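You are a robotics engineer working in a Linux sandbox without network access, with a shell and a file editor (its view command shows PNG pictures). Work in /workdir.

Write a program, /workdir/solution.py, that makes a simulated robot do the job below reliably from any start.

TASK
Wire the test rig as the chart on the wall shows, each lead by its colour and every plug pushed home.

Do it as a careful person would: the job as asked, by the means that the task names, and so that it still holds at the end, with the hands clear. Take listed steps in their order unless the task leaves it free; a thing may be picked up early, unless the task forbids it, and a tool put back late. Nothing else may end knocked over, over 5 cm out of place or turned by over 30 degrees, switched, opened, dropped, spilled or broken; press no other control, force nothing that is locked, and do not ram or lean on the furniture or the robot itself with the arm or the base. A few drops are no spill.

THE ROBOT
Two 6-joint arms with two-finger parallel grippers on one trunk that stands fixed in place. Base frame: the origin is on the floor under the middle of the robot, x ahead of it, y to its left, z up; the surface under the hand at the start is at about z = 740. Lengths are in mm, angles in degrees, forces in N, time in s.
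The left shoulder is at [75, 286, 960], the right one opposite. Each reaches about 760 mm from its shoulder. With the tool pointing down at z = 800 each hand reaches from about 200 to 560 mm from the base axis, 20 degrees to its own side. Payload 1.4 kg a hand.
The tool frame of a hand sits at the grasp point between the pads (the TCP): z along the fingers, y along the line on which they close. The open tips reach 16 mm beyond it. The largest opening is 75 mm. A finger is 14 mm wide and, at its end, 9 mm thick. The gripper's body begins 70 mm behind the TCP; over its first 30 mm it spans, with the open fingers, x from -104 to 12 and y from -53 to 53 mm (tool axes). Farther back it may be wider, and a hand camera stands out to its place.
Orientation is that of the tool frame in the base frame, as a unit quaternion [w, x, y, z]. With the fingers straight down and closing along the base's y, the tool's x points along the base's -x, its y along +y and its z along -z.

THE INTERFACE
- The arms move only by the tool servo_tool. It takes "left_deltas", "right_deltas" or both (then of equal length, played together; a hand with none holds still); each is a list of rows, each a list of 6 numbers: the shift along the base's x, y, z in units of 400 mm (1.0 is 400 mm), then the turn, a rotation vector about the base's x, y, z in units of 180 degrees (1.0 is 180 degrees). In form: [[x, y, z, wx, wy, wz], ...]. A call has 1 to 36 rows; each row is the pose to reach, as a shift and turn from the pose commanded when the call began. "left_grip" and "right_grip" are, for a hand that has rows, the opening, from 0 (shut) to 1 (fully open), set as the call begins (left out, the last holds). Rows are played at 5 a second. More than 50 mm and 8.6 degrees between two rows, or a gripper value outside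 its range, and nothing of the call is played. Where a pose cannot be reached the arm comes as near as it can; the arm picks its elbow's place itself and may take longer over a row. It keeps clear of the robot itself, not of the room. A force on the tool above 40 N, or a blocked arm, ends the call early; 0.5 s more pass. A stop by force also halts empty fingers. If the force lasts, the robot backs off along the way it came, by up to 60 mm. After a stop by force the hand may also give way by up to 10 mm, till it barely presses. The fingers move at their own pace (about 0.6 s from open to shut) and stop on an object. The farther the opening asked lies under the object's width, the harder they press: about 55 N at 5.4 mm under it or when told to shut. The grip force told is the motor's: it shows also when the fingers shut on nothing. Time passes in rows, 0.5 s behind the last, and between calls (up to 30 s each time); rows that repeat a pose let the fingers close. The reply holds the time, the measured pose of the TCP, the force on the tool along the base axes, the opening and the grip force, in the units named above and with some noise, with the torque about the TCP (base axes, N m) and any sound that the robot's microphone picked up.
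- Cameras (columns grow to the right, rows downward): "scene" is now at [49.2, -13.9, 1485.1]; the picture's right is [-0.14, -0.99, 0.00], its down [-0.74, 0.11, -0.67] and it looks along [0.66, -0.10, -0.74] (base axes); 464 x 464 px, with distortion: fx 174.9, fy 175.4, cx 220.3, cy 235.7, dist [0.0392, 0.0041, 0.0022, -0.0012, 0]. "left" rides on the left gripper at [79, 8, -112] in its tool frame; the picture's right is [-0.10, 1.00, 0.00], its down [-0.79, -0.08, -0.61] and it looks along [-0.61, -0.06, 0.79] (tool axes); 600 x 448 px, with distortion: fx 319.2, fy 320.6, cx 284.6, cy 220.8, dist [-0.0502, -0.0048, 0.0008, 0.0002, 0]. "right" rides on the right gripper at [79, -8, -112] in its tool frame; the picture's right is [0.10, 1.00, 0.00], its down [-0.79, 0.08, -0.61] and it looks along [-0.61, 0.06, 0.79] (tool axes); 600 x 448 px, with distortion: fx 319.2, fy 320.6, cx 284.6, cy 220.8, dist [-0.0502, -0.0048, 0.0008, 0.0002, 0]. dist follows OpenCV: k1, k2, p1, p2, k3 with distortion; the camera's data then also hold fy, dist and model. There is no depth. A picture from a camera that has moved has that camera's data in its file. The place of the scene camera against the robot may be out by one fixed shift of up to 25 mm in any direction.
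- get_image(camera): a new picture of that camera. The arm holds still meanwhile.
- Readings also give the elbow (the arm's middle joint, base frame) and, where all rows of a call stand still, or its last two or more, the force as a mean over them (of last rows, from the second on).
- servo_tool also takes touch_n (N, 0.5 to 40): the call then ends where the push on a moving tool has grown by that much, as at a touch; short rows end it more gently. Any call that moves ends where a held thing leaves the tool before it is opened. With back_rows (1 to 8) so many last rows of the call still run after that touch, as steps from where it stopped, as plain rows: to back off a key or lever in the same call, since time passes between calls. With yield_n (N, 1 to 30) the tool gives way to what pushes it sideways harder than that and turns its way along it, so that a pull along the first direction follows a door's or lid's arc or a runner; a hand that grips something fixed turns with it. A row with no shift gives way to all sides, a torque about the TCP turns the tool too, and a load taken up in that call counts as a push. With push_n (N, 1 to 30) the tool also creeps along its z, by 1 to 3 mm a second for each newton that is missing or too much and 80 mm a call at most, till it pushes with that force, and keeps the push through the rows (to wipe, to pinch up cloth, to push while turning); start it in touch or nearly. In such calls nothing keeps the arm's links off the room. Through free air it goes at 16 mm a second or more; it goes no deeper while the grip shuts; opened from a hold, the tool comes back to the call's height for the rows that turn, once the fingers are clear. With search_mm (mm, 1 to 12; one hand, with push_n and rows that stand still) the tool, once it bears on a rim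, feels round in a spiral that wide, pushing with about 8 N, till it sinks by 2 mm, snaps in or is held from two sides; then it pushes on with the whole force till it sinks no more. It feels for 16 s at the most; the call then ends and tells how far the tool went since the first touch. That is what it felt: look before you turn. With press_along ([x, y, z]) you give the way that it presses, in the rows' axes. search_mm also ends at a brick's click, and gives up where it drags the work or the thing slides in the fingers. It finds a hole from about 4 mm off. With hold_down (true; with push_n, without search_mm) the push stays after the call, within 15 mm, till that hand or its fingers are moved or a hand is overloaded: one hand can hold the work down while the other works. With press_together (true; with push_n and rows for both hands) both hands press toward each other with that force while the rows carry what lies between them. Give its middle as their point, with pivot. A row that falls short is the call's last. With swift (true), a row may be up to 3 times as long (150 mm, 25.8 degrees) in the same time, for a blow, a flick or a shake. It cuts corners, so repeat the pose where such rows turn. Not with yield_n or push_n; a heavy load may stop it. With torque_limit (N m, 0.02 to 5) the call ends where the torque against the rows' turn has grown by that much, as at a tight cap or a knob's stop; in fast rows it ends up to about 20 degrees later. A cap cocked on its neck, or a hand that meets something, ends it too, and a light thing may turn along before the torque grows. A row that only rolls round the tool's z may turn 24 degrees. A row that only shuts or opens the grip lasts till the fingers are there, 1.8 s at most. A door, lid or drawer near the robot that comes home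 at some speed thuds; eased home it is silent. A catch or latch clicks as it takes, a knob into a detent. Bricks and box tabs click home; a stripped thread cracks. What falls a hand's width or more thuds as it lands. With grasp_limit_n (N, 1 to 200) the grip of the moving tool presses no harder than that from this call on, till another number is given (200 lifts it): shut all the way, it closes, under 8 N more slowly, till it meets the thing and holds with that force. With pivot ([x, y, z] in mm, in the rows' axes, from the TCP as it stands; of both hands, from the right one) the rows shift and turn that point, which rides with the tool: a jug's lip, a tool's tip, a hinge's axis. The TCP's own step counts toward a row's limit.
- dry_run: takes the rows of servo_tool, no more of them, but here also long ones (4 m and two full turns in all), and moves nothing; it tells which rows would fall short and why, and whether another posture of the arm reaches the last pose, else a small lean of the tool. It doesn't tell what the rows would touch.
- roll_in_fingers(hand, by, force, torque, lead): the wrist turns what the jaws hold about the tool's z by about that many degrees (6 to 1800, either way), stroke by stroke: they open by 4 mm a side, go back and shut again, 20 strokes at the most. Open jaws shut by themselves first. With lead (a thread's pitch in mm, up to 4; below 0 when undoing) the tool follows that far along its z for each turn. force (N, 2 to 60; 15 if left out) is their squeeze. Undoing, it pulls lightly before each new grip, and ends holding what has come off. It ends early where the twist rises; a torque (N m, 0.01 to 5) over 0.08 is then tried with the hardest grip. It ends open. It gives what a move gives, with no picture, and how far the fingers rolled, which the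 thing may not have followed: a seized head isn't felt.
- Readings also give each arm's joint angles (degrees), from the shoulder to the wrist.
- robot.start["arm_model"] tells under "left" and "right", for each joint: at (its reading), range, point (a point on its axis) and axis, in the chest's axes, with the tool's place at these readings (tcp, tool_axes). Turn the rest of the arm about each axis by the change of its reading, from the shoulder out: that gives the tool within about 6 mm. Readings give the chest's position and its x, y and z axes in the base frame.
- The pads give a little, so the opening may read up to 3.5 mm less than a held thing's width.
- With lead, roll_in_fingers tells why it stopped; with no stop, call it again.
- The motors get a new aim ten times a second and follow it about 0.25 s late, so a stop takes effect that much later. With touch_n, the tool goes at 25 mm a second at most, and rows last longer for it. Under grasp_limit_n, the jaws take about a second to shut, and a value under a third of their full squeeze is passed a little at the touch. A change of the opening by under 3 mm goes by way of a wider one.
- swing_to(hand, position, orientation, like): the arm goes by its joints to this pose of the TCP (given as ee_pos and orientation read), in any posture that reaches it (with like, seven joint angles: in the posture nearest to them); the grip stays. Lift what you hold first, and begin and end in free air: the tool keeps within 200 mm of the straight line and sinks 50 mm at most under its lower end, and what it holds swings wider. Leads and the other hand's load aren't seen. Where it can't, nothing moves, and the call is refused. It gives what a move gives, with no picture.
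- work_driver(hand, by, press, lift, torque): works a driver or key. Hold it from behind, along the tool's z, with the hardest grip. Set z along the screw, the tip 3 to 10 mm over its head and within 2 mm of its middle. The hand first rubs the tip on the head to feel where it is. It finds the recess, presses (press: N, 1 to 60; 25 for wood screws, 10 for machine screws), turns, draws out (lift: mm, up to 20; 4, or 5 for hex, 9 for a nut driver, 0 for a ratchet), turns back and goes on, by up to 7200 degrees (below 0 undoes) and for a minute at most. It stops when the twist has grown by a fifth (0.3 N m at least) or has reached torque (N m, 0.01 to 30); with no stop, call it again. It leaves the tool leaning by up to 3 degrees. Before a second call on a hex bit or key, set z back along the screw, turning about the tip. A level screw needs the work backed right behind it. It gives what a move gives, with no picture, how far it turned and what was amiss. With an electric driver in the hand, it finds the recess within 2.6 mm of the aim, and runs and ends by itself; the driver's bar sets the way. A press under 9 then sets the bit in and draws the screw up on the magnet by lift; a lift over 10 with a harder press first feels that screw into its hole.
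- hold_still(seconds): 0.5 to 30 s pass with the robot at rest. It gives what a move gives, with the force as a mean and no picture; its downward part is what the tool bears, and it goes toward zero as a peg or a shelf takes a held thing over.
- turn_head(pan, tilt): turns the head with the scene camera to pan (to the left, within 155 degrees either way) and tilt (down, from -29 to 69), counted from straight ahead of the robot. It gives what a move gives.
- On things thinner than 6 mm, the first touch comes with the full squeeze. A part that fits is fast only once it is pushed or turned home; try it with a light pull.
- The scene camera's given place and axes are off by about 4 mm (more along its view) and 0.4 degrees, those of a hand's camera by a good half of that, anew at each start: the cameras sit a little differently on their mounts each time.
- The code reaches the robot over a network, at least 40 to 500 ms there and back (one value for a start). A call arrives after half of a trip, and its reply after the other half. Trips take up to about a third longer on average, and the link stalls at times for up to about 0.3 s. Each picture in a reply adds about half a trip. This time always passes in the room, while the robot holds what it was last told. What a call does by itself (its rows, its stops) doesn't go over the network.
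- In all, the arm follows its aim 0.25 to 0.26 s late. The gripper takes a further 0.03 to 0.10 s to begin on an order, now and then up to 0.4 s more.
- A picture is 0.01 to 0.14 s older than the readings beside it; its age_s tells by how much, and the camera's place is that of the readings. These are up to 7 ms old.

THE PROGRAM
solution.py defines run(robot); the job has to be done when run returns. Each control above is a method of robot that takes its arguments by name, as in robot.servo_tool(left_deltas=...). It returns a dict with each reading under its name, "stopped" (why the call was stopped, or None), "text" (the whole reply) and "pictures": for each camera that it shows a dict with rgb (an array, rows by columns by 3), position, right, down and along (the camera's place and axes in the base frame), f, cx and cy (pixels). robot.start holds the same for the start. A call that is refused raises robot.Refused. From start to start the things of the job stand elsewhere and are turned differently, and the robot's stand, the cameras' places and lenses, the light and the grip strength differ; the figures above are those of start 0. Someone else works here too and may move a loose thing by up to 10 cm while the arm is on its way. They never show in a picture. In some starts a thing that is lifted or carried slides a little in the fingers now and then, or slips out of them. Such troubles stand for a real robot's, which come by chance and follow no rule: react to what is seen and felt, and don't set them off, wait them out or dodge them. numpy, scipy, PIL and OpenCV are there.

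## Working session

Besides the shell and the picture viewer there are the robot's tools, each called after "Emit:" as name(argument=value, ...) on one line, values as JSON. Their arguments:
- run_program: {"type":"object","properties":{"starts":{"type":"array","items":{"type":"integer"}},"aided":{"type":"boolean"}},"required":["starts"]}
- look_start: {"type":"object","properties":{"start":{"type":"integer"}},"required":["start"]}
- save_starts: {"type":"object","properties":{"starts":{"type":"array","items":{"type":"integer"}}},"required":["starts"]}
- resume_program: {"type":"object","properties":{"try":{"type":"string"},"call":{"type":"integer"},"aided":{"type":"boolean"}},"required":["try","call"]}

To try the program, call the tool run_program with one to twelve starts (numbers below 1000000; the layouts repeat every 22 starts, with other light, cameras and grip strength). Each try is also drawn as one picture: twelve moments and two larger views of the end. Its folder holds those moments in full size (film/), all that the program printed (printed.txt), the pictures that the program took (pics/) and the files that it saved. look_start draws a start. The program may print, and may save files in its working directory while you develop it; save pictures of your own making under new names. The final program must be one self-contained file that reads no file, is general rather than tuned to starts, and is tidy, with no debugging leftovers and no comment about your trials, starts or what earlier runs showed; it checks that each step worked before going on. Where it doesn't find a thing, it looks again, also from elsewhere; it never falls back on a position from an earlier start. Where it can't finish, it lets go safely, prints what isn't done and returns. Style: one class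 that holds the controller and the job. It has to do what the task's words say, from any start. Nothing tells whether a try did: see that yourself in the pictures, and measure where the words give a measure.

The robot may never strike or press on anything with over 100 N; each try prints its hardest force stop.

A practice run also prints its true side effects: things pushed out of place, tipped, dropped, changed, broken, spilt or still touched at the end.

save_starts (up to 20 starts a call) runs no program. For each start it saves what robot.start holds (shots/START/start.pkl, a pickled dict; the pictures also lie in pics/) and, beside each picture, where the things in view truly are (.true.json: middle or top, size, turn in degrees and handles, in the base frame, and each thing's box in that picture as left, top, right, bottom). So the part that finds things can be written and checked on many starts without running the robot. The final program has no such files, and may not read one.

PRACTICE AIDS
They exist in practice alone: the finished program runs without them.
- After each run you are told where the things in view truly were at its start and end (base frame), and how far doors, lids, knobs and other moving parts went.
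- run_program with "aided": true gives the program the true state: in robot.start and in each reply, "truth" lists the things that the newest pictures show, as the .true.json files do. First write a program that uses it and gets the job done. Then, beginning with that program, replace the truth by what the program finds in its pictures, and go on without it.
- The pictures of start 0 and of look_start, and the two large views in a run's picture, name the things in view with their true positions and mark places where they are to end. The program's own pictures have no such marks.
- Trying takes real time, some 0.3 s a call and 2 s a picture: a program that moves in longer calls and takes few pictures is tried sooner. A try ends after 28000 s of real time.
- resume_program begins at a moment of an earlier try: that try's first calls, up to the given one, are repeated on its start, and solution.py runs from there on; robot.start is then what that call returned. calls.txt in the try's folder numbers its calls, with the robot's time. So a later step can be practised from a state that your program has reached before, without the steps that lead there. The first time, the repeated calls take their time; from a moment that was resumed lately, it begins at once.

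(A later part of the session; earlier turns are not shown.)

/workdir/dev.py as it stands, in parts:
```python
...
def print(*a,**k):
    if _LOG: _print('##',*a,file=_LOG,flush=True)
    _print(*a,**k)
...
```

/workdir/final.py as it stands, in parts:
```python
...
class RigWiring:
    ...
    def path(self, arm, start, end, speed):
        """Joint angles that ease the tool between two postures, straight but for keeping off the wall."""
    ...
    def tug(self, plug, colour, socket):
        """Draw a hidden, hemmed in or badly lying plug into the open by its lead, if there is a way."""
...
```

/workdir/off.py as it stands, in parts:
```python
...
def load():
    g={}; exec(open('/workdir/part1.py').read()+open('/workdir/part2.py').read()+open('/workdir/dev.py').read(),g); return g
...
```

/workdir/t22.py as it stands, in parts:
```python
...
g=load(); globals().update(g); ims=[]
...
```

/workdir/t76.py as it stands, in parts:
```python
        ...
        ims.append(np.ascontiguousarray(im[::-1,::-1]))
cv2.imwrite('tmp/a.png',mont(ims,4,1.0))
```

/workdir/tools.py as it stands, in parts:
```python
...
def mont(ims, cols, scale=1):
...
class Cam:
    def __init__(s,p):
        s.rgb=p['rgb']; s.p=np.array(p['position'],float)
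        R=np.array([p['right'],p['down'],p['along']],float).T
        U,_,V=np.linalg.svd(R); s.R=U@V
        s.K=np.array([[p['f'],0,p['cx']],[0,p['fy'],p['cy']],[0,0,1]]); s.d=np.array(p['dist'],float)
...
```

Emit:
run_program(starts=[1012,1014,1016,1018,1020,1022,1024,1026,1028,1030,1032], aided=false)

```text
start 1012: the program ran to its end; ended at 989 s after 481 calls; force stops 1, the hardest at 44 N; side effects: none; picture: runs/036_start1012/film.png
truly, at the start (base frame, mm): red lead middle [342.0, 127.0, 743.0]; red plug middle [334.0, 302.0, 746.0], turned 2.0 degrees; red plug middle [350.0, -47.0, 746.0], turned -178.0 degrees; yellow lead middle [383.0, 130.0, 743.0]; yellow plug middle [369.0, 306.0, 746.0], turned 5.0 degrees; yellow plug middle [397.0, -46.0, 746.0], turned -175.0 degrees; blue lead middle [479.0, 110.0, 743.0]; blue plug middle [479.0, 286.0, 746.0], turned 0.0 degrees; blue plug middle [478.0, -67.0, 746.0], turned 180.0 degrees; green lead middle [313.0, -274.0, 743.0]; green plug middle [295.0, -98.0, 746.0], turned 6.0 degrees; green plug middle [330.0, -450.0, 746.0], turned -174.0 degrees; white lead middle [394.0, -335.0, 743.0]; white plug middle [411.0, -161.0, 746.0], turned -6.0 degrees; white plug middle [377.0, -509.0, 746.0], turned 174.0 degrees; purple lead middle [457.0, -314.0, 743.0]
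truly, at the end (base frame, mm): red lead middle [474.0, 146.0, 769.0]; red plug middle [544.0, 272.0, 782.0], turned -89.0 degrees; red plug middle [543.0, 21.0, 782.0], turned -93.0 degrees; yellow lead middle [482.0, 61.0, 773.0]; yellow plug middle [545.0, 190.0, 782.0], turned -89.0 degrees; yellow plug middle [545.0, -59.0, 783.0], turned -91.0 degrees; blue lead middle [455.0, 46.0, 762.0]; blue plug middle [545.0, 108.0, 782.0], turned -90.0 degrees; blue plug middle [545.0, -20.0, 782.0], turned -90.0 degrees; green lead middle [458.0, -226.0, 765.0]; green plug middle [545.0, -140.0, 782.0], turned -88.0 degrees; green plug middle [546.0, -308.0, 782.0], turned -90.0 degrees; white lead middle [466.0, -287.0, 765.0]; white plug middle [543.0, -180.0, 783.0], turned -90.0 degrees; white plug middle [544.0, -390.0, 782.0], turned -90.0 degrees; purple lead middle [480.0, -344.0, 766.0]
purple plug for SPEAKER: the fingers did not shut on the purple plug alone
purple plug for SPEAKER: the arm was stopped: stopped in row 6 (right hand): the force on the tool passed its limit at 44 N (the readings are from after the stop); the commanded pose is now the measured one
purple plug for SPEAKER: the plug is not home
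All plugs are home.

start 1014: the program ran to its end; ended at 780 s after 395 calls; force stops 0; side effects: none; picture: runs/036_start1014/film.png
truly, at the start (base frame, mm): red lead middle [259.0, 123.0, 743.0]; red plug middle [268.0, 297.0, 746.0], turned -3.0 degrees; red plug middle [249.0, -52.0, 746.0], turned 177.0 degrees; yellow lead middle [406.0, 112.0, 743.0]; yellow plug middle [447.0, 284.0, 746.0], turned -12.0 degrees; yellow plug middle [362.0, -58.0, 746.0], turned 166.0 degrees; blue lead middle [425.0, 128.0, 743.0]; blue plug middle [405.0, 302.0, 746.0], turned 6.0 degrees; blue plug middle [450.0, -47.0, 746.0], turned -173.0 degrees; green lead middle [268.0, -301.0, 743.0]; green plug middle [251.0, -125.0, 746.0], turned 5.0 degrees; green plug middle [284.0, -477.0, 746.0], turned -175.0 degrees; white lead middle [362.0, -317.0, 743.0]; white plug middle [369.0, -142.0, 746.0], turned -2.0 degrees; white plug middle [354.0, -491.0, 746.0], turned 178.0 degrees; purple lead middle [443.0, -307.0, 743.0]
truly, at the end (base frame, mm): red lead middle [427.0, 146.0, 772.0]; red plug middle [493.0, 272.0, 782.0], turned -89.0 degrees; red plug middle [494.0, 20.0, 782.0], turned -90.0 degrees; yellow lead middle [428.0, 65.0, 767.0]; yellow plug middle [495.0, 190.0, 782.0], turned -90.0 degrees; yellow plug middle [496.0, -60.0, 782.0], turned -90.0 degrees; blue lead middle [405.0, 48.0, 762.0]; blue plug middle [495.0, 108.0, 782.0], turned -90.0 degrees; blue plug middle [495.0, -20.0, 782.0], turned -90.0 degrees; green lead middle [408.0, -225.0, 763.0]; green plug middle [495.0, -140.0, 782.0], turned -89.0 degrees; green plug middle [495.0, -308.0, 782.0], turned -90.0 degrees; white lead middle [416.0, -288.0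, 763.0]; white plug middle [493.0, -180.0, 782.0], turned -90.0 degrees; white plug middle [493.0, -390.0, 781.0], turned -90.0 degrees; purple lead middle [430.0, -347.0, 768.0]
All plugs are home.

start 1016: the program ran to its end; ended at 766 s after 390 calls; force stops 0; side effects: none; picture: runs/036_start1016/film.png
truly, at the start (base frame, mm): red lead middle [295.0, 68.0, 743.0]; red plug middle [267.0, 241.0, 746.0], turned 9.0 degrees; red plug middle [323.0, -104.0, 746.0], turned -171.0 degrees; yellow lead middle [357.0, 83.0, 743.0]; yellow plug middle [354.0, 260.0, 746.0], turned 1.0 degrees; yellow plug middle [360.0, -93.0, 746.0], turned -179.0 degrees; blue lead middle [414.0, 93.0, 743.0]; blue plug middle [425.0, 269.0, 746.0], turned -4.0 degrees; blue plug middle [403.0, -83.0, 746.0], turned 176.0 degrees; green lead middle [277.0, -340.0, 743.0]; green plug middle [248.0, -166.0, 746.0], turned 9.0 degrees; green plug middle [306.0, -514.0, 746.0], turned -171.0 degrees; white lead middle [352.0, -343.0, 743.0]; white plug middle [343.0, -169.0, 746.0], turned 3.0 degrees; white plug middle [361.0, -517.0, 746.0], turned -177.0 degrees; purple lead middle [445.0, -332.0, 743.0]
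truly, at the end (base frame, mm): red lead middle [425.0, 95.0, 770.0]; red plug middle [493.0, 222.0, 782.0], turned -89.0 degrees; red plug middle [493.0, -29.0, 781.0], turned -91.0 degrees; yellow lead middle [432.0, 11.0, 772.0]; yellow plug middle [495.0, 140.0, 782.0], turned -90.0 degrees; yellow plug middle [495.0, -109.0, 783.0], turned -91.0 degrees; blue lead middle [406.0, -2.0, 761.0]; blue plug middle [495.0, 58.0, 782.0], turned -90.0 degrees; blue plug middle [495.0, -70.0, 782.0], turned -90.0 degrees; green lead middle [408.0, -274.0, 765.0]; green plug middle [495.0, -190.0, 782.0], turned -90.0 degrees; green plug middle [495.0, -358.0, 782.0], turned -91.0 degrees; white lead middle [415.0, -335.0, 766.0]; white plug middle [494.0, -230.0, 782.0], turned -90.0 degrees; white plug middle [493.0, -439.0, 783.0], turned -93.0 degrees; purple lead middle [428.0, -395.0, 767.0]
All plugs are home.

start 1018: the program ran to its end; ended at 1057 s after 489 calls; force stops 0; side effects: none; picture: runs/036_start1018/film.png
truly, at the start (base frame, mm): red lead middle [207.0, 88.0, 743.0]; red plug middle [210.0, 263.0, 746.0], turned -1.0 degrees; red plug middle [204.0, -87.0, 746.0], turned 179.0 degrees; yellow lead middle [282.0, 66.0, 743.0]; yellow plug middle [269.0, 241.0, 746.0], turned 4.0 degrees; yellow plug middle [295.0, -111.0, 746.0], turned -176.0 degrees; blue lead middle [340.0, 83.0, 743.0]; blue plug middle [325.0, 258.0, 746.0], turned 5.0 degrees; blue plug middle [355.0, -93.0, 746.0], turned -175.0 degrees; green lead middle [211.0, -357.0, 743.0]; green plug middle [196.0, -181.0, 746.0], turned 5.0 degrees; green plug middle [226.0, -533.0, 746.0], turned -175.0 degrees; white lead middle [303.0, -402.0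, 743.0]; white plug middle [311.0, -228.0, 746.0], turned -2.0 degrees; white plug middle [296.0, -576.0, 746.0], turned 178.0 degrees; purple lead middle [380.0, -396.0, 743.0]
truly, at the end (base frame, mm): red lead middle [377.0, 95.0, 773.0]; red plug middle [443.0, 222.0, 782.0], turned -90.0 degrees; red plug middle [444.0, -30.0, 782.0], turned -90.0 degrees; yellow lead middle [377.0, 15.0, 771.0]; yellow plug middle [445.0, 140.0, 782.0], turned -90.0 degrees; yellow plug middle [445.0, -109.0, 782.0], turned -91.0 degrees; blue lead middle [355.0, -4.0, 761.0]; blue plug middle [445.0, 58.0, 782.0], turned -89.0 degrees; blue plug middle [445.0, -70.0, 782.0], turned -90.0 degrees; green lead middle [358.0, -275.0, 764.0]; green plug middle [445.0, -190.0, 782.0], turned -89.0 degrees; green plug middle [445.0, -358.0, 783.0], turned -90.0 degrees; white lead middle [367.0, -337.0, 765.0]; white plug middle [444.0, -230.0, 782.0], turned -90.0 degrees; white plug middle [444.0, -440.0, 782.0], turned -90.0 degrees; purple lead middle [379.0, -397.0, 767.0]
All plugs are home.

start 1020: the program ran to its end; ended at 872 s after 434 calls; force stops 0; side effects: none; picture: runs/036_start1020/film.png
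truly, at the start (base frame, mm): red lead middle [269.0, -11.0, 743.0]; red plug middle [239.0, 161.0, 746.0], turned 10.0 degrees; red plug middle [299.0, -183.0, 746.0], turned -170.0 degrees; yellow lead middle [400.0, 81.0, 744.0]; yellow plug middle [461.0, 244.0, 746.0], turned -16.0 degrees; yellow plug middle [355.0, -87.0, 746.0], turned 174.0 degrees; blue lead middle [426.0, 86.0, 743.0]; blue plug middle [401.0, 262.0, 746.0], turned 1.0 degrees; blue plug middle [448.0, -90.0, 746.0], turned -177.0 degrees; green lead middle [276.0, -389.0, 743.0]; green plug middle [252.0, -214.0, 746.0], turned 8.0 degrees; green plug middle [300.0, -564.0, 746.0], turned -172.0 degrees; white lead middle [456.0, -357.0, 743.0]; white plug middle [438.0, -183.0, 746.0], turned 6.0 degrees; white plug middle [473.0, -531.0, 746.0], turned -174.0 degrees; purple lead middle [407.0, -302.0, 743.0]
truly, at the end (base frame, mm): red lead middle [427.0, 96.0, 771.0]; red plug middle [494.0, 222.0, 781.0], turned -90.0 degrees; red plug middle [494.0, -30.0, 782.0], turned -91.0 degrees; yellow lead middle [427.0, 15.0, 769.0]; yellow plug middle [495.0, 140.0, 782.0], turned -90.0 degrees; yellow plug middle [495.0, -110.0, 782.0], turned -91.0 degrees; blue lead middle [406.0, 4.0, 761.0]; blue plug middle [495.0, 58.0, 782.0], turned -90.0 degrees; blue plug middle [495.0, -70.0, 782.0], turned -91.0 degrees; green lead middle [409.0, -273.0, 763.0]; green plug middle [495.0, -190.0, 782.0], turned -90.0 degrees; green plug middle [495.0, -357.0, 782.0], turned -92.0 degrees; white lead middle [417.0, -336.0, 761.0]; white plug middle [493.0, -230.0, 782.0], turned -90.0 degrees; white plug middle [493.0, -440.0, 782.0], turned -90.0 degrees; purple lead middle [428.0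, -398.0, 769.0]
All plugs are home.

start 1022: the program ran to its end; ended at 1280 s after 667 calls; force stops 0; side effects: none; picture: runs/036_start1022/film.png
truly, at the start (base frame, mm): red lead middle [250.0, 184.0, 743.0]; red plug middle [248.0, 359.0, 746.0], turned 1.0 degrees; red plug middle [251.0, 9.0, 746.0], turned -179.0 degrees; yellow lead middle [292.0, 175.0, 743.0]; yellow plug middle [281.0, 350.0, 746.0], turned 4.0 degrees; yellow plug middle [304.0, -2.0, 746.0], turned -176.0 degrees; blue lead middle [391.0, 59.0, 743.0]; blue plug middle [364.0, 233.0, 746.0], turned 9.0 degrees; blue plug middle [418.0, -116.0, 746.0], turned -171.0 degrees; green lead middle [217.0, -279.0, 743.0]; green plug middle [245.0, -104.0, 746.0], turned -9.0 degrees; white lead middle [372.0, -187.0, 744.0]; white plug middle [347.0, -14.0, 746.0], turned 12.0 degrees; white plug middle [417.0, -356.0, 746.0], turned -168.0 degrees; purple lead middle [388.0, -287.0, 743.0]; purple plug middle [370.0, -111.0, 746.0], turned 6.0 degrees
truly, at the end (base frame, mm): red lead middle [377.0, 195.0, 771.0]; red plug middle [443.0, 322.0, 782.0], turned -89.0 degrees; red plug middle [444.0, 70.0, 782.0], turned -90.0 degrees; yellow lead middle [376.0, 116.0, 773.0]; yellow plug middle [445.0, 240.0, 782.0], turned -90.0 degrees; yellow plug middle [445.0, -9.0, 782.0], turned -91.0 degrees; blue lead middle [355.0, 97.0, 761.0]; blue plug middle [445.0, 158.0, 782.0], turned -90.0 degrees; blue plug middle [445.0, 30.0, 782.0], turned -90.0 degrees; green lead middle [362.0, -194.0, 761.0]; green plug middle [445.0, -90.0, 782.0], turned -90.0 degrees; green plug middle [445.0, -259.0, 781.0], turned -87.0 degrees; white lead middle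 [360.0, -269.0, 754.0]; white plug middle [434.0, -177.0, 747.0], turned -99.0 degrees; white plug middle [443.0, -340.0, 782.0], turned -89.0 degrees; purple lead middle [379.0, -293.0, 760.0]
green plug for SERVO: the green plug does not sit right in the fingers
purple plug for SOUND: the fingers did not shut on the purple plug alone
purple plug for SOUND: the fingers did not shut on the purple lead alone
white plug for USB: the white plug is out of reach
white plug for USB: the white plug is out of reach
white plug for USB: the white plug is out of reach
white plug for USB: the fingers did not shut on the white lead alone
white plug for USB: the white plug is out of reach
white plug for USB: the white plug is out of reach
white plug for USB: the fingers did not shut on the white lead alone
white plug for USB: the white plug is out of reach
Not done: the white plug is not home in USB

start 1024: the program ran to its end; ended at 837 s after 436 calls; force stops 0; side effects: none; picture: runs/036_start1024/film.png
truly, at the start (base frame, mm): red lead middle [312.0, 125.0, 743.0]; red plug middle [326.0, 299.0, 746.0], turned -5.0 degrees; red plug middle [298.0, -50.0, 746.0], turned 175.0 degrees; yellow lead middle [364.0, 155.0, 743.0]; yellow plug middle [364.0, 332.0, 746.0], turned 0.0 degrees; yellow plug middle [364.0, -21.0, 746.0], turned -180.0 degrees; blue lead middle [416.0, 148.0, 743.0]; blue plug middle [421.0, 325.0, 746.0], turned -2.0 degrees; blue plug middle [411.0, -28.0, 746.0], turned 178.0 degrees; green lead middle [342.0, -291.0, 743.0]; green plug middle [346.0, -115.0, 746.0], turned -1.0 degrees; green plug middle [339.0, -467.0, 746.0], turned 179.0 degrees; white lead middle [449.0, -264.0, 743.0]; white plug middle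 [394.0, -99.0, 746.0], turned 19.0 degrees; white plug middle [507.0, -429.0, 746.0], turned -161.0 degrees; purple lead middle [451.0, -184.0, 743.0]
truly, at the end (base frame, mm): red lead middle [477.0, 196.0, 772.0]; red plug middle [543.0, 322.0, 782.0], turned -89.0 degrees; red plug middle [544.0, 70.0, 782.0], turned -91.0 degrees; yellow lead middle [476.0, 115.0, 773.0]; yellow plug middle [545.0, 240.0, 783.0], turned -90.0 degrees; yellow plug middle [545.0, -10.0, 783.0], turned -90.0 degrees; blue lead middle [455.0, 97.0, 762.0]; blue plug middle [545.0, 158.0, 782.0], turned -90.0 degrees; blue plug middle [545.0, 30.0, 782.0], turned -90.0 degrees; green lead middle [459.0, -175.0, 763.0]; green plug middle [545.0, -90.0, 782.0], turned -89.0 degrees; green plug middle [546.0, -258.0, 782.0], turned -90.0 degrees; white lead middle [476.0, -249.0, 772.0]; white plug middle [543.0, -130.0, 782.0], turned -88.0 degrees; white plug middle [544.0, -340.0, 782.0], turned -90.0 degrees; purple lead middle [480.0, -296.0, 764.0]
While pushing: the arm was stopped: stopped in row 17 (left hand): the arm was blocked (hand on something outside); the commanded pose is now the measured one
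While pushing: the arm was stopped: stopped in row 17 (left hand): the arm was blocked (hand on something outside); the commanded pose is now the measured one
While pushing: the arm was stopped: stopped in row 16 (left hand): the arm was blocked (hand on something outside); the commanded pose is now the measured one
While pushing: the arm was stopped: stopped in row 16 (left hand): the arm was blocked (hand on something outside); the commanded pose is now the measured one
All plugs are home.

start 1026: the program ran to its end; ended at 953 s after 451 calls; force stops 0; side effects: none; picture: runs/036_start1026/film.png
truly, at the start (base frame, mm): red lead middle [199.0, 175.0, 743.0]; red plug middle [211.0, 349.0, 746.0], turned -4.0 degrees; red plug middle [186.0, 1.0, 746.0], turned 176.0 degrees; yellow lead middle [360.0, 115.0, 744.0]; yellow plug middle [312.0, 285.0, 746.0], turned 16.0 degrees; yellow plug middle [408.0, -55.0, 746.0], turned -164.0 degrees; blue lead middle [371.0, 163.0, 743.0]; blue plug middle [387.0, 339.0, 746.0], turned -5.0 degrees; blue plug middle [354.0, -12.0, 746.0], turned 177.0 degrees; green lead middle [240.0, -270.0, 743.0]; green plug middle [228.0, -93.0, 746.0], turned 4.0 degrees; green plug middle [252.0, -446.0, 746.0], turned -176.0 degrees; white lead middle [306.0, -232.0, 743.0]; white plug middle [303.0, -57.0, 746.0], turned 1.0 degrees; white plug middle [308.0, -406.0, 746.0], turned -179.0 degrees; purple lead middle [351.0, -294.0, 743.0]
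truly, at the end (base frame, mm): red lead middle [376.0, 194.0, 771.0]; red plug middle [443.0, 321.0, 781.0], turned -89.0 degrees; red plug middle [444.0, 70.0, 782.0], turned -91.0 degrees; yellow lead middle [378.0, 114.0, 769.0]; yellow plug middle [445.0, 240.0, 782.0], turned -91.0 degrees; yellow plug middle [445.0, -10.0, 782.0], turned -90.0 degrees; blue lead middle [358.0, 104.0, 761.0]; blue plug middle [445.0, 158.0, 782.0], turned -90.0 degrees; blue plug middle [445.0, 31.0, 782.0], turned -92.0 degrees; green lead middle [358.0, -175.0, 765.0]; green plug middle [445.0, -90.0, 783.0], turned -89.0 degrees; green plug middle [445.0, -258.0, 782.0], turned -90.0 degrees; white lead middle [366.0, -238.0, 764.0]; white plug middle [443.0, -131.0, 783.0], turned -89.0 degrees; white plug middle [443.0, -340.0, 782.0], turned -91.0 degrees; purple lead middle [379.0, -297.0, 768.0]
While pushing: the arm was stopped: stopped in row 15 (left hand): the arm was blocked (hand on something outside); the commanded pose is now the measured one
All plugs are home.

start 1028: the program ran to its end; ended at 1002 s after 503 calls; force stops 0; side effects: none; picture: runs/036_start1028/film.png
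truly, at the start (base frame, mm): red lead middle [207.0, 85.0, 743.0]; red plug middle [219.0, 259.0, 746.0], turned -4.0 degrees; red plug middle [194.0, -90.0, 746.0], turned 176.0 degrees; yellow lead middle [290.0, 142.0, 743.0]; yellow plug middle [313.0, 316.0, 746.0], turned -7.0 degrees; yellow plug middle [267.0, -34.0, 746.0], turned 173.0 degrees; blue lead middle [399.0, 124.0, 743.0]; blue plug middle [410.0, 300.0, 746.0], turned -4.0 degrees; blue plug middle [387.0, -52.0, 746.0], turned 176.0 degrees; green lead middle [230.0, -343.0, 743.0]; green plug middle [243.0, -167.0, 746.0], turned -4.0 degrees; green plug middle [217.0, -519.0, 746.0], turned 176.0 degrees; white lead middle [365.0, -236.0, 744.0]; white plug middle [317.0, -69.0, 746.0], turned 16.0 degrees; white plug middle [415.0, -403.0, 747.0], turned -163.0 degrees; purple lead middle [382.0, -319.0, 743.0]
truly, at the end (base frame, mm): red lead middle [377.0, 145.0, 771.0]; red plug middle [443.0, 272.0, 781.0], turned -91.0 degrees; red plug middle [444.0, 20.0, 782.0], turned -91.0 degrees; yellow lead middle [376.0, 65.0, 771.0]; yellow plug middle [445.0, 190.0, 782.0], turned -90.0 degrees; yellow plug middle [445.0, -59.0, 783.0], turned -91.0 degrees; blue lead middle [355.0, 47.0, 762.0]; blue plug middle [445.0, 108.0, 782.0], turned -91.0 degrees; blue plug middle [445.0, -20.0, 783.0], turned -90.0 degrees; green lead middle [360.0, -225.0, 763.0]; green plug middle [446.0, -140.0, 782.0], turned -90.0 degrees; green plug middle [445.0, -308.0, 783.0], turned -90.0 degrees; white lead middle [368.0, -286.0, 761.0]; white plug middle [443.0, -180.0, 781.0], turned -90.0 degrees; white plug middle [443.0, -390.0, 782.0], turned -91.0 degrees; purple lead middle [379.0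, -347.0, 766.0]
While leaning the hand: the arm was stopped: stopped in row 4 (right hand): the held thing left the tool; the commanded pose is now the measured one
green plug for SERVO: the fingers did not shut on the green plug alone
green plug for SERVO: the fingers did not shut on the green plug alone
All plugs are home.

start 1030: the program ran to its end; ended at 971 s after 438 calls; force stops 0; side effects: none; picture: runs/036_start1030/film.png
truly, at the start (base frame, mm): red lead middle [309.0, -20.0, 743.0]; red plug middle [314.0, 154.0, 746.0], turned -2.0 degrees; red plug middle [304.0, -195.0, 746.0], turned 178.0 degrees; yellow lead middle [342.0, 63.0, 743.0]; yellow plug middle [333.0, 239.0, 746.0], turned 3.0 degrees; yellow plug middle [350.0, -114.0, 746.0], turned -177.0 degrees; blue lead middle [462.0, -39.0, 743.0]; blue plug middle [453.0, 138.0, 746.0], turned 3.0 degrees; blue plug middle [472.0, -215.0, 746.0], turned -177.0 degrees; green lead middle [270.0, -325.0, 743.0]; green plug middle [244.0, -150.0, 746.0], turned 8.0 degrees; green plug middle [295.0, -500.0, 746.0], turned -172.0 degrees; white lead middle [396.0, -384.0, 743.0]; white plug middle [355.0, -215.0, 746.0], turned 11.0 degrees; white plug middle [442.0, -553.0, 746.0], turned -166.0 degrees; purple lead middle [397.0, -291.0, 743.0]
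truly, at the end (base frame, mm): red lead middle [427.0, 96.0, 771.0]; red plug middle [493.0, 222.0, 783.0], turned -89.0 degrees; red plug middle [494.0, -30.0, 782.0], turned -91.0 degrees; yellow lead middle [426.0, 15.0, 773.0]; yellow plug middle [495.0, 140.0, 782.0], turned -89.0 degrees; yellow plug middle [495.0, -110.0, 782.0], turned -90.0 degrees; blue lead middle [405.0, -3.0, 761.0]; blue plug middle [495.0, 58.0, 782.0], turned -90.0 degrees; blue plug middle [495.0, -70.0, 782.0], turned -90.0 degrees; green lead middle [408.0, -274.0, 764.0]; green plug middle [495.0, -190.0, 782.0], turned -89.0 degrees; green plug middle [495.0, -358.0, 782.0], turned -91.0 degrees; white lead middle [422.0, -342.0, 763.0]; white plug middle [493.0, -230.0, 782.0], turned -90.0 degrees; white plug middle [493.0, -440.0, 783.0], turned -89.0 degrees; purple lead middle [431.0, -396.0, 764.0]
All plugs are home.

start 1032: the program ran to its end; ended at 1185 s after 618 calls; force stops 2, the hardest at 40 N; side effects: none; picture: runs/036_start1032/film.png
truly, at the start (base frame, mm): red lead middle [241.0, 193.0, 743.0]; red plug middle [252.0, 367.0, 746.0], turned -4.0 degrees; red plug middle [230.0, 19.0, 746.0], turned 176.0 degrees; yellow lead middle [194.0, 86.0, 743.0]; yellow plug middle [204.0, 262.0, 746.0], turned -3.0 degrees; yellow plug middle [184.0, -91.0, 746.0], turned 177.0 degrees; blue lead middle [324.0, 154.0, 743.0]; blue plug middle [345.0, 329.0, 746.0], turned -7.0 degrees; blue plug middle [302.0, -22.0, 746.0], turned 173.0 degrees; green lead middle [240.0, -247.0, 743.0]; green plug middle [254.0, -71.0, 746.0], turned -5.0 degrees; green plug middle [226.0, -422.0, 746.0], turned 175.0 degrees; white lead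 middle [333.0, -187.0, 743.0]; white plug middle [345.0, -13.0, 746.0], turned -4.0 degrees; white plug middle [321.0, -361.0, 746.0], turned 176.0 degrees; purple lead middle [407.0, -185.0, 743.0]
truly, at the end (base frame, mm): red lead middle [378.0, 195.0, 771.0]; red plug middle [444.0, 322.0, 782.0], turned -88.0 degrees; red plug middle [444.0, 70.0, 782.0], turned -90.0 degrees; yellow lead middle [376.0, 116.0, 770.0]; yellow plug middle [445.0, 240.0, 782.0], turned -90.0 degrees; yellow plug middle [445.0, -10.0, 782.0], turned -91.0 degrees; blue lead middle [356.0, 98.0, 760.0]; blue plug middle [445.0, 158.0, 782.0], turned -90.0 degrees; blue plug middle [445.0, 30.0, 782.0], turned -91.0 degrees; green lead middle [396.0, -201.0, 769.0]; green plug middle [445.0, -91.0, 781.0], turned -89.0 degrees; green plug middle [445.0, -258.0, 782.0], turned -89.0 degrees; white lead middle [366.0, -237.0, 766.0]; white plug middle [443.0, -130.0, 782.0], turned -89.0 degrees; white plug middle [443.0, -340.0, 782.0], turned -90.0 degrees; purple lead middle [382.0, -293.0, 766.0]
While leaning the hand: the arm was stopped: stopped in row 6 (right hand): the held thing left the tool; the commanded pose is now the measured one
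purple plug for SOUND: the fingers did not get around the purple plug
purple plug for SPEAKER: the arm was stopped: stopped in row 6 (right hand): the force on the tool passed its limit at 40 N (the readings are from after the stop); the commanded pose is now the measured one
white plug for USB: the arm was stopped: out of reach
white plug for USB: the arm was stopped: stopped in row 3 (right hand): the force on the tool passed its limit at 40 N (the readings are from after the stop); the commanded pose is now the measured one
All plugs are home.
```

```bash
cd /workdir; ls runs/036_start1022 runs/036_start1022/film; ls runs/036_start1022/pics | wc -l; ls runs/036_start1022/pics | sed -n '1,6p;300,306p'; head -c 900 runs/036_start1022/calls.txt; du -sh runs; df -h /workdir | tail -1
```

```text
runs/036_start1022:
calls.txt
film
film.png
pics
printed.txt
solution.py

runs/036_start1022/film:
00_0s.png
01_35s.png
02_93s.png
03_141s.png
04_200s.png
05_289s.png
06_457s.png
07_627s.png
08_775s.png
09_909s.png
10_1132s.png
11_1280s.png
422
000_left.json
000_left.png
000_right.json
000_right.png
000_scene.json
000_scene.png
566_right.png
568_right.json
568_right.png
570_right.json
570_right.png
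572_right.json
572_right.png
1 3.8 s servo_tool
2 7.2 s servo_tool
3 8.4 s turn_head
4 8.5 s get_image
5 12.2 s servo_tool
6 12.2 s get_image
7 15.3 s servo_tool
8 15.6 s get_image
9 18.1 s servo_tool
10 18.2 s get_image
11 22.1 s servo_tool
12 22.2 s get_image
13 25.4 s servo_tool
14 25.5 s get_image
15 27.8 s servo_tool
16 27.9 s get_image
17 31.0 s servo_tool
18 31.1 s get_image
19 35.1 s servo_tool
20 38.9 s servo_tool
21 39.0 s get_image
22 42.0 s servo_tool
23 42.1 s get_image
24 44.9 s servo_tool
25 44.9 s get_image
26 48.2 s servo_tool
27 48.3 s get_image
28 50.5 s servo_tool
29 50.5 s get_image
30 53.7 s servo_tool
31 53.8 s get_image
32 57.2 s servo_tool
33 57.2 s get_image
34 59.7 s servo_tool
35 59.8 s get_image
36 64.7 s servo_tool
37 70.1 s servo_tool
38 70.2 s get_image
39 72.1 s servo_tool
40 72.2 s get_image
41 73.9 s servo_tool
42 74.0 s get_image
43 76.1 s servo_tool
44 77.7 s servo_tool
45 81.1 s6.0G	runs
/dev/vda        252G  7.5G   74G  10% /
```

View /workdir/runs/036_start1022/film.png

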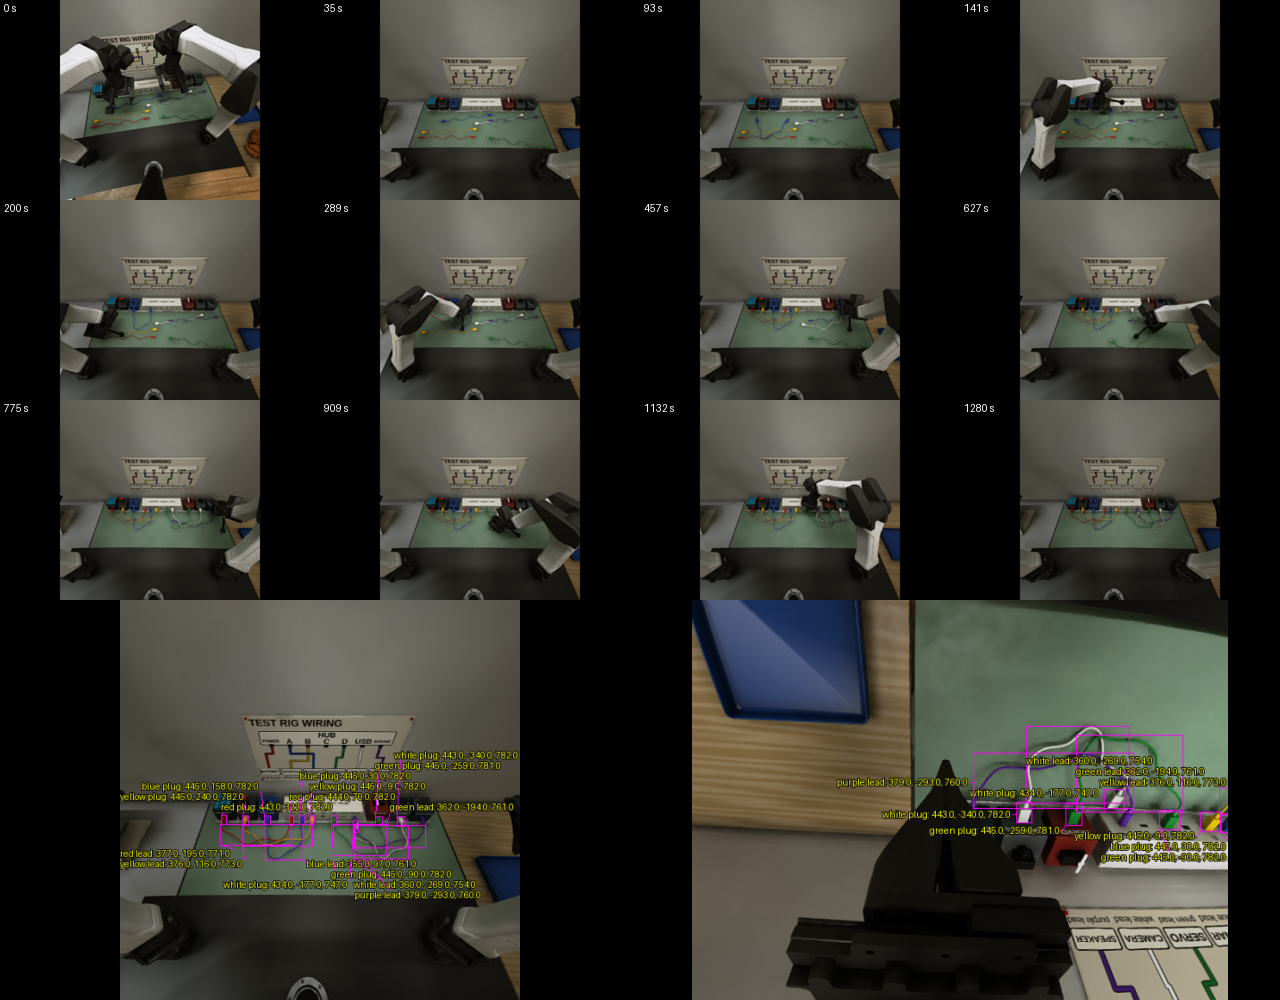

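```bash
cd /workdir && cat > t4.py <<'EOF'
# montage of a final run's pictures: t4.py RUN "[call numbers]" or "over:from:to" (the views from above)
import sys,glob,json,cv2,numpy as np,os
from tools import mont
run,sel=sys.argv[1:3]; F={int(os.path.basename(f).split('_')[0]):f for f in glob.glob(f'runs/{run}/pics/*.png')}
if sel.startswith('over'):
    _,a,b=sel.split(':'); sel=[k for k in sorted(F) if int(a)<=k<=int(b) and json.load(open(F[k][:-3]+'json'))['position'][2]>960]; print(sel)
else: sel=[k for k in eval(sel) if k in F]
ims=[]
for j in sel[:16]:
    i=cv2.imread(F[j]); i=np.ascontiguousarray((255*(i[::-1,::-1][:448]/255)**.7).astype(np.uint8)); cv2.putText(i,str(j),(5,30),0,1,(0,255,255),2); ims.append(i)
n=len(ims); cv2.imwrite('tmp/a.png',mont(ims,4 if n>9 else 3 if n>4 else 2,0.55 if n>9 else 0.7 if n>4 else 1))
EOF
python t4.py 036_start1022 over:200:530
```

```text
[218, 250, 283, 310, 312, 323, 325, 376, 402, 436, 462, 479, 481, 491, 493, 509, 511]
```

View /workdir/tmp/a.png

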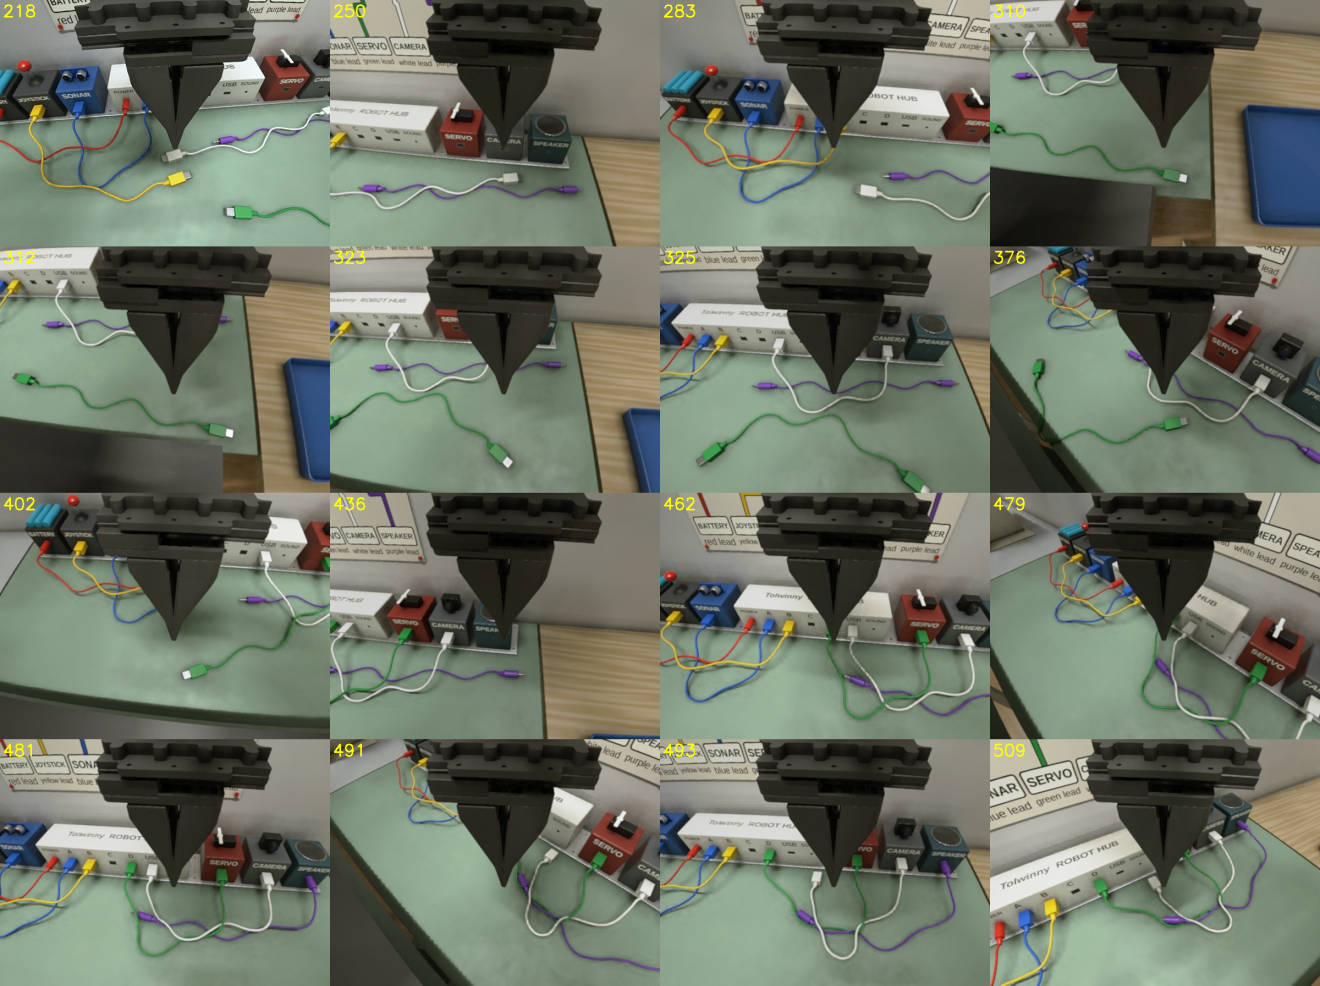

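```bash
cd /workdir && python t4.py 036_start1022 "[464,466,468,470,472,474,476,483,484,485]+list(range(560,620))" >/dev/null; python - <<'EOF'
import glob,os,json
F={int(os.path.basename(f).split('_')[0]):f for f in glob.glob('/workdir/runs/036_start1022/pics/*.json')}
print([(k,int(json.load(open(F[k]))['position'][2])) for k in sorted(F) if 460<k<670])
EOF
sed -n '476,492p' runs/036_start1022/calls.txt | tr '\n' ';'; cat job8.py | head -40
```

```text
[(462, 1038), (464, 826), (466, 789), (468, 778), (470, 787), (472, 776), (479, 1033), (481, 1032), (483, 879), (491, 1030), (493, 1031), (495, 877), (503, 955), (505, 952), (507, 933), (509, 1033), (511, 1031), (513, 861), (515, 829), (517, 816), (524, 814), (526, 778), (528, 777), (530, 775), (534, 802), (536, 815), (538, 807), (554, 952), (556, 832), (566, 955), (568, 958), (570, 954), (572, 952), (574, 954), (576, 956), (578, 951), (581, 924), (583, 957), (586, 953), (588, 962), (590, 960), (592, 958), (594, 957), (596, 956), (599, 953), (601, 951), (603, 924), (606, 1032), (608, 1032), (610, 881), (618, 1031), (620, 1034), (622, 1031), (626, 1032), (628, 1032), (630, 1033), (634, 953), (636, 951), (639, 926), (641, 1035), (643, 1033), (647, 1032), (649, 1032), (651, 839), (658, 1030), (660, 1032), (662, 1032), (666, 955), (668, 951)]
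476 914.3 s get_image;477 916.2 s servo_tool;478 916.3 s get_image;479 918.6 s servo_tool;480 923.8 s servo_tool;481 925.2 s servo_tool;482 925.3 s get_image;483 927.1 s servo_tool;484 927.2 s get_image;485 929.8 s servo_tool;486 929.9 s get_image;487 931.3 s servo_tool;488 932.7 s servo_tool;489 934.1 s servo_tool;490 936.9 s servo_tool;491 938.5 s servo_tool;492 941.7 s servo_tool;def run(robot):
    global _LOG; _LOG=open('log.txt','w')
    globals()['MOST_TRIES']=4
    rec=Rec(robot); w=RigWiring(rec)
    try:
        w.get_ready()
        X=lambda p:carry(inverse(w.base()),p.place[:3,3])[0]
        keep=[c for c,l in w.loose.items() if any(X(p)<232 or p.place[0,3]>-56 and c!='blue' for p in l)]
        if not keep or any(p.score<0.9 for p in w.loose['white']): keep.append('white')
        print('keep',keep)
        w.leads={c:w.leads[c] for c in keep}
        w.wire(); w.park(w.busy); print('left',w.unfinished())
    except Exception: _tb.print_exc(); print(_tb.format_exc())
    finally: rec.save(); _pk.dump(w.__dict__.get('snaps'),open('snaps.pkl','wb')); print('clock',w.reply['clock'],'calls',rec.n,'pics',rec.pics,'real',round(_time.time()-_T0))
```

```bash
cd /workdir && python t4.py 036_start1022 "[481,483,493,495,608,610,622,649,651]"
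```

```text
(no output)
```

View /workdir/tmp/a.png

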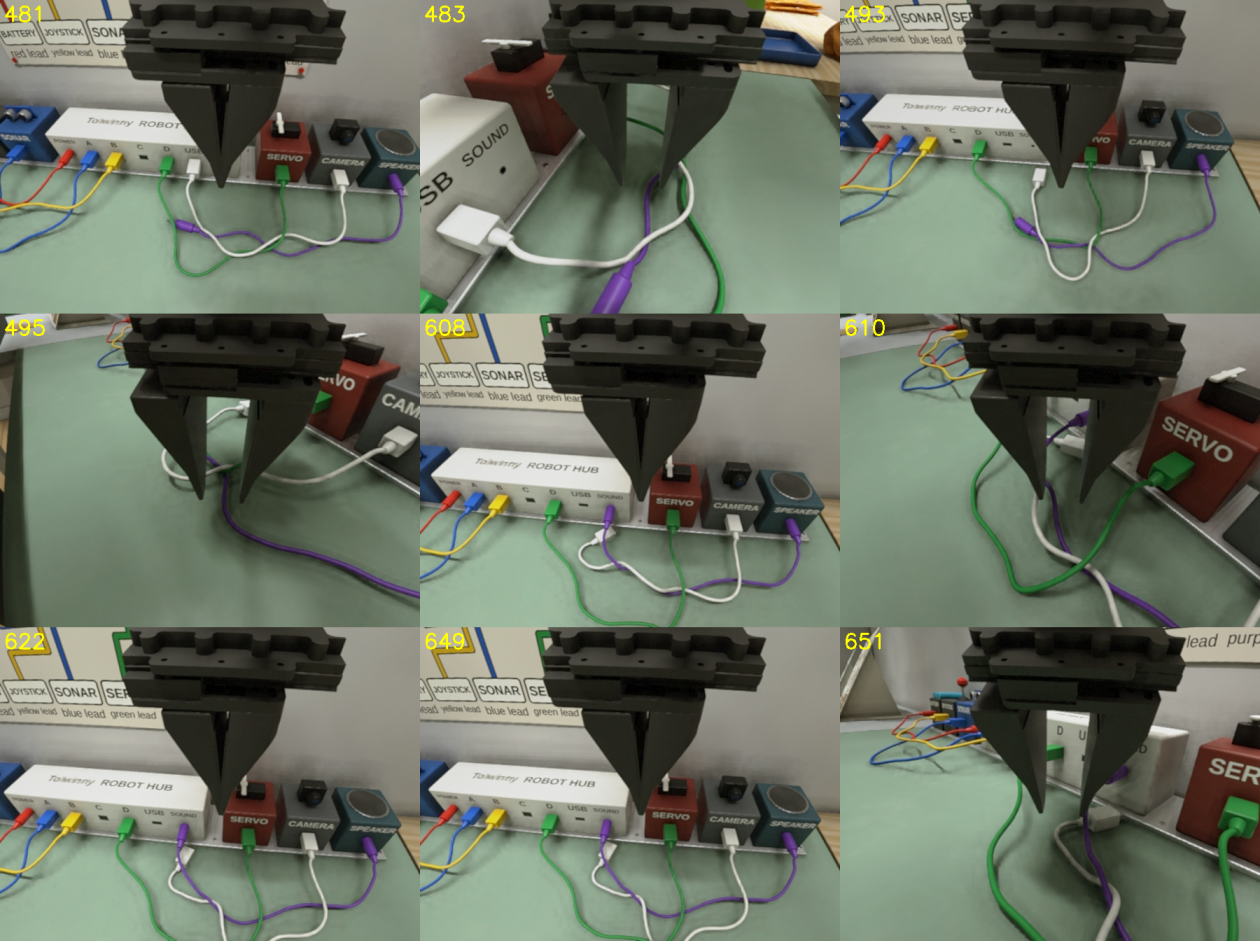

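```bash
cd /workdir
cat > solution.py <<'EOF'
def run(robot):
    def show(tag,r):
        T=[(t['centre']) for t in r.get('truth',[]) if t['name']=='white plug']
        print(tag,r.get('right_ee_pos'),r.get('right_ft_force'),r.get('right_grip_width'),r.get('heard'),T)
    def z(a,n): return [[0,0,a*(i+1)/n/400,0,0,0] for i in range(n)]
    show('start',robot.hold_still(seconds=0.5))
    for i in range(3): show('down',robot.servo_tool(right_deltas=z(-10,2)))
    r=robot.servo_tool(right_deltas=z(0,6),right_grip=0.0); show('shut',r)
    show('open',robot.servo_tool(right_deltas=z(0,4),right_grip=(max(r['right_grip_width'],11)+12.5)/75))
    for i in range(5): show('up',robot.servo_tool(right_deltas=z(10,1)))
    show('up',robot.servo_tool(right_deltas=z(100,5)))
EOF
```

```text
(no output)
```

Emit:
resume_program(try="036_start1022", call=486, aided=true)

```text
start 1022: the program ran to its end; ended at 940 s after 12 calls; force stops 0; side effects: none; picture: runs/037_start1022/film.png
truly, at the start (base frame, mm): red lead middle [250.0, 184.0, 743.0]; red plug middle [248.0, 359.0, 746.0], turned 1.0 degrees; red plug middle [251.0, 9.0, 746.0], turned -179.0 degrees; yellow lead middle [292.0, 175.0, 743.0]; yellow plug middle [281.0, 350.0, 746.0], turned 4.0 degrees; yellow plug middle [304.0, -2.0, 746.0], turned -176.0 degrees; blue lead middle [391.0, 59.0, 743.0]; blue plug middle [364.0, 233.0, 746.0], turned 9.0 degrees; blue plug middle [418.0, -116.0, 746.0], turned -171.0 degrees; green lead middle [217.0, -279.0, 743.0]; green plug middle [245.0, -104.0, 746.0], turned -9.0 degrees; white lead middle [372.0, -187.0, 744.0]; white plug middle [347.0, -14.0, 746.0], turned 12.0 degrees; white plug middle [417.0, -356.0, 746.0],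 turned -168.0 degrees; purple lead middle [388.0, -287.0, 743.0]; purple plug middle [370.0, -111.0, 746.0], turned 6.0 degrees
truly, at the end (base frame, mm): red lead middle [378.0, 195.0, 770.0]; red plug middle [444.0, 322.0, 782.0], turned -89.0 degrees; red plug middle [444.0, 70.0, 782.0], turned -90.0 degrees; yellow lead middle [376.0, 116.0, 772.0]; yellow plug middle [445.0, 240.0, 782.0], turned -90.0 degrees; yellow plug middle [445.0, -9.0, 783.0], turned -91.0 degrees; blue lead middle [355.0, 97.0, 761.0]; blue plug middle [445.0, 158.0, 782.0], turned -90.0 degrees; blue plug middle [445.0, 31.0, 782.0], turned -91.0 degrees; green lead middle [360.0, -195.0, 762.0]; green plug middle [445.0, -91.0, 782.0], turned -87.0 degrees; green plug middle [445.0, -258.0, 782.0], turned -89.0 degrees; white lead middle [391.0, -237.0, 758.0]; white plug middle [419.0, -170.0, 746.0], turned -129.0 degrees; white plug middle [443.0, -338.0, 782.0], turned -95.0 degrees; purple lead middle [328.0, -339.0, 751.0]
start [409.9, -170.1, 789.9] [-3.1, -0.7, 1.3] 1.3 None [[421.0, -166.0, 750.0], [443.0, -338.0, 782.0]]
down [408.3, -170.9, 778.7] [-2.0, 0.4, 3.5] 1.3 None [[421.0, -167.0, 749.0], [443.0, -338.0, 782.0]]
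down [409.6, -170.7, 769.4] [-1.9, 0.3, 2.1] 1.3 None [[421.0, -168.0, 749.0], [443.0, -338.0, 782.0]]
down [416.9, -167.4, 765.0] [-2.1, 0.5, 4.7] 1.3 None [[422.0, -168.0, 746.0], [443.0, -338.0, 782.0]]
shut [417.0, -167.5, 765.1] [-2.7, 0.8, 4.4] 1.3 None [[422.0, -168.0, 746.0], [443.0, -338.0, 782.0]]
open [417.6, -166.8, 765.0] [-1.0, 0.6, 4.2] 23.3 None [[422.0, -168.0, 746.0], [443.0, -338.0, 782.0]]
up [413.8, -169.2, 765.0] [1.9, 2.9, -5.8] 23.3 None [[420.0, -170.0, 746.0], [443.0, -338.0, 782.0]]
up [412.3, -170.0, 775.1] [1.8, 1.2, -3.0] 23.3 None [[419.0, -170.0, 746.0], [443.0, -338.0, 782.0]]
up [410.2, -171.1, 782.3] [0.0, 0.3, -3.1] 23.3 None [[419.0, -170.0, 746.0], [443.0, -338.0, 782.0]]
up [409.1, -172.0, 792.0] [0.8, 1.7, -2.9] 23.3 None [[419.0, -170.0, 746.0], [443.0, -338.0, 782.0]]
up [407.2, -173.1, 801.9] [-0.3, 0.6, -3.8] 23.3 None [[419.0, -170.0, 746.0], [443.0, -338.0, 782.0]]
up [407.0, -172.7, 899.7] [0.8, 0.3, -3.7] 23.3 None [[419.0, -170.0, 746.0], [443.0, -338.0, 782.0]]
```

```bash
cd /workdir && cp final.py solution.py && python - <<'EOF'
import glob,os,json
F={int(os.path.basename(f).split('_')[0]):f for f in glob.glob('/workdir/runs/036_start1022/pics/*.json')}
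C=[l.split() for l in open('/workdir/runs/036_start1022/calls.txt')]
G=[(int(c[0]),float(c[1])) for c in C if c[-1]=='get_image']; P=sorted(F)[1:]
print(len(G),len(P),len(C),P[-1]); print(json.load(open(F[483])))
print([(p,g[0],int(g[1]),int(json.load(open(F[p]))['position'][2])) for p,g in zip(P,G) if 470<p<612])
EOF
```

```text
208 208 667 724
{'position': [358.4, -99.6, 879.8], 'right': [0.984, 0.1779, -0.0156], 'down': [0.1307, -0.658, 0.7416], 'along': [0.1216, -0.7317, -0.6707], 'f': 319.2, 'cx': 284.6, 'cy': 220.8, 'fy': 320.6, 'dist': [-0.0502, -0.0048, 0.0008, 0.0002, 0], 'model': 'radial', 'age_s': 0.042}
[(472, 423, 807, 776), (479, 429, 818, 1033), (481, 431, 821, 1032), (483, 433, 827, 879), (491, 441, 845, 1030), (493, 443, 848, 1031), (495, 445, 852, 877), (503, 452, 864, 955), (505, 454, 872, 952), (507, 456, 879, 933), (509, 458, 886, 1033), (511, 460, 889, 1031), (513, 462, 893, 861), (515, 464, 896, 829), (517, 466, 898, 816), (524, 472, 908, 814), (526, 474, 911, 778), (528, 476, 914, 777), (530, 478, 916, 775), (534, 482, 925, 802), (536, 484, 927, 815), (538, 486, 929, 807), (554, 501, 963, 952), (556, 503, 967, 832), (566, 513, 988, 955), (568, 515, 991, 958), (570, 517, 993, 954), (572, 519, 995, 952), (574, 521, 997, 954), (576, 523, 999, 956), (578, 525, 1006, 951), (581, 527, 1014, 924), (583, 529, 1016, 957), (586, 532, 1027, 953), (588, 534, 1034, 962), (590, 536, 1036, 960), (592, 538, 1038, 958), (594, 540, 1040, 957), (596, 542, 1042, 956), (599, 545, 1052, 953), (601, 547, 1059, 951), (603, 549, 1067, 924), (606, 551, 1072, 1032), (608, 553, 1074, 1032), (610, 555, 1079, 881)]
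```

```bash
cd /workdir && cp runs/037_start1022/solution.py solution.py && head -3 solution.py
```

```text
def run(robot):
    def show(tag,r):
        T=[(t['centre']) for t in r.get('truth',[]) if t['name']=='white plug']
```

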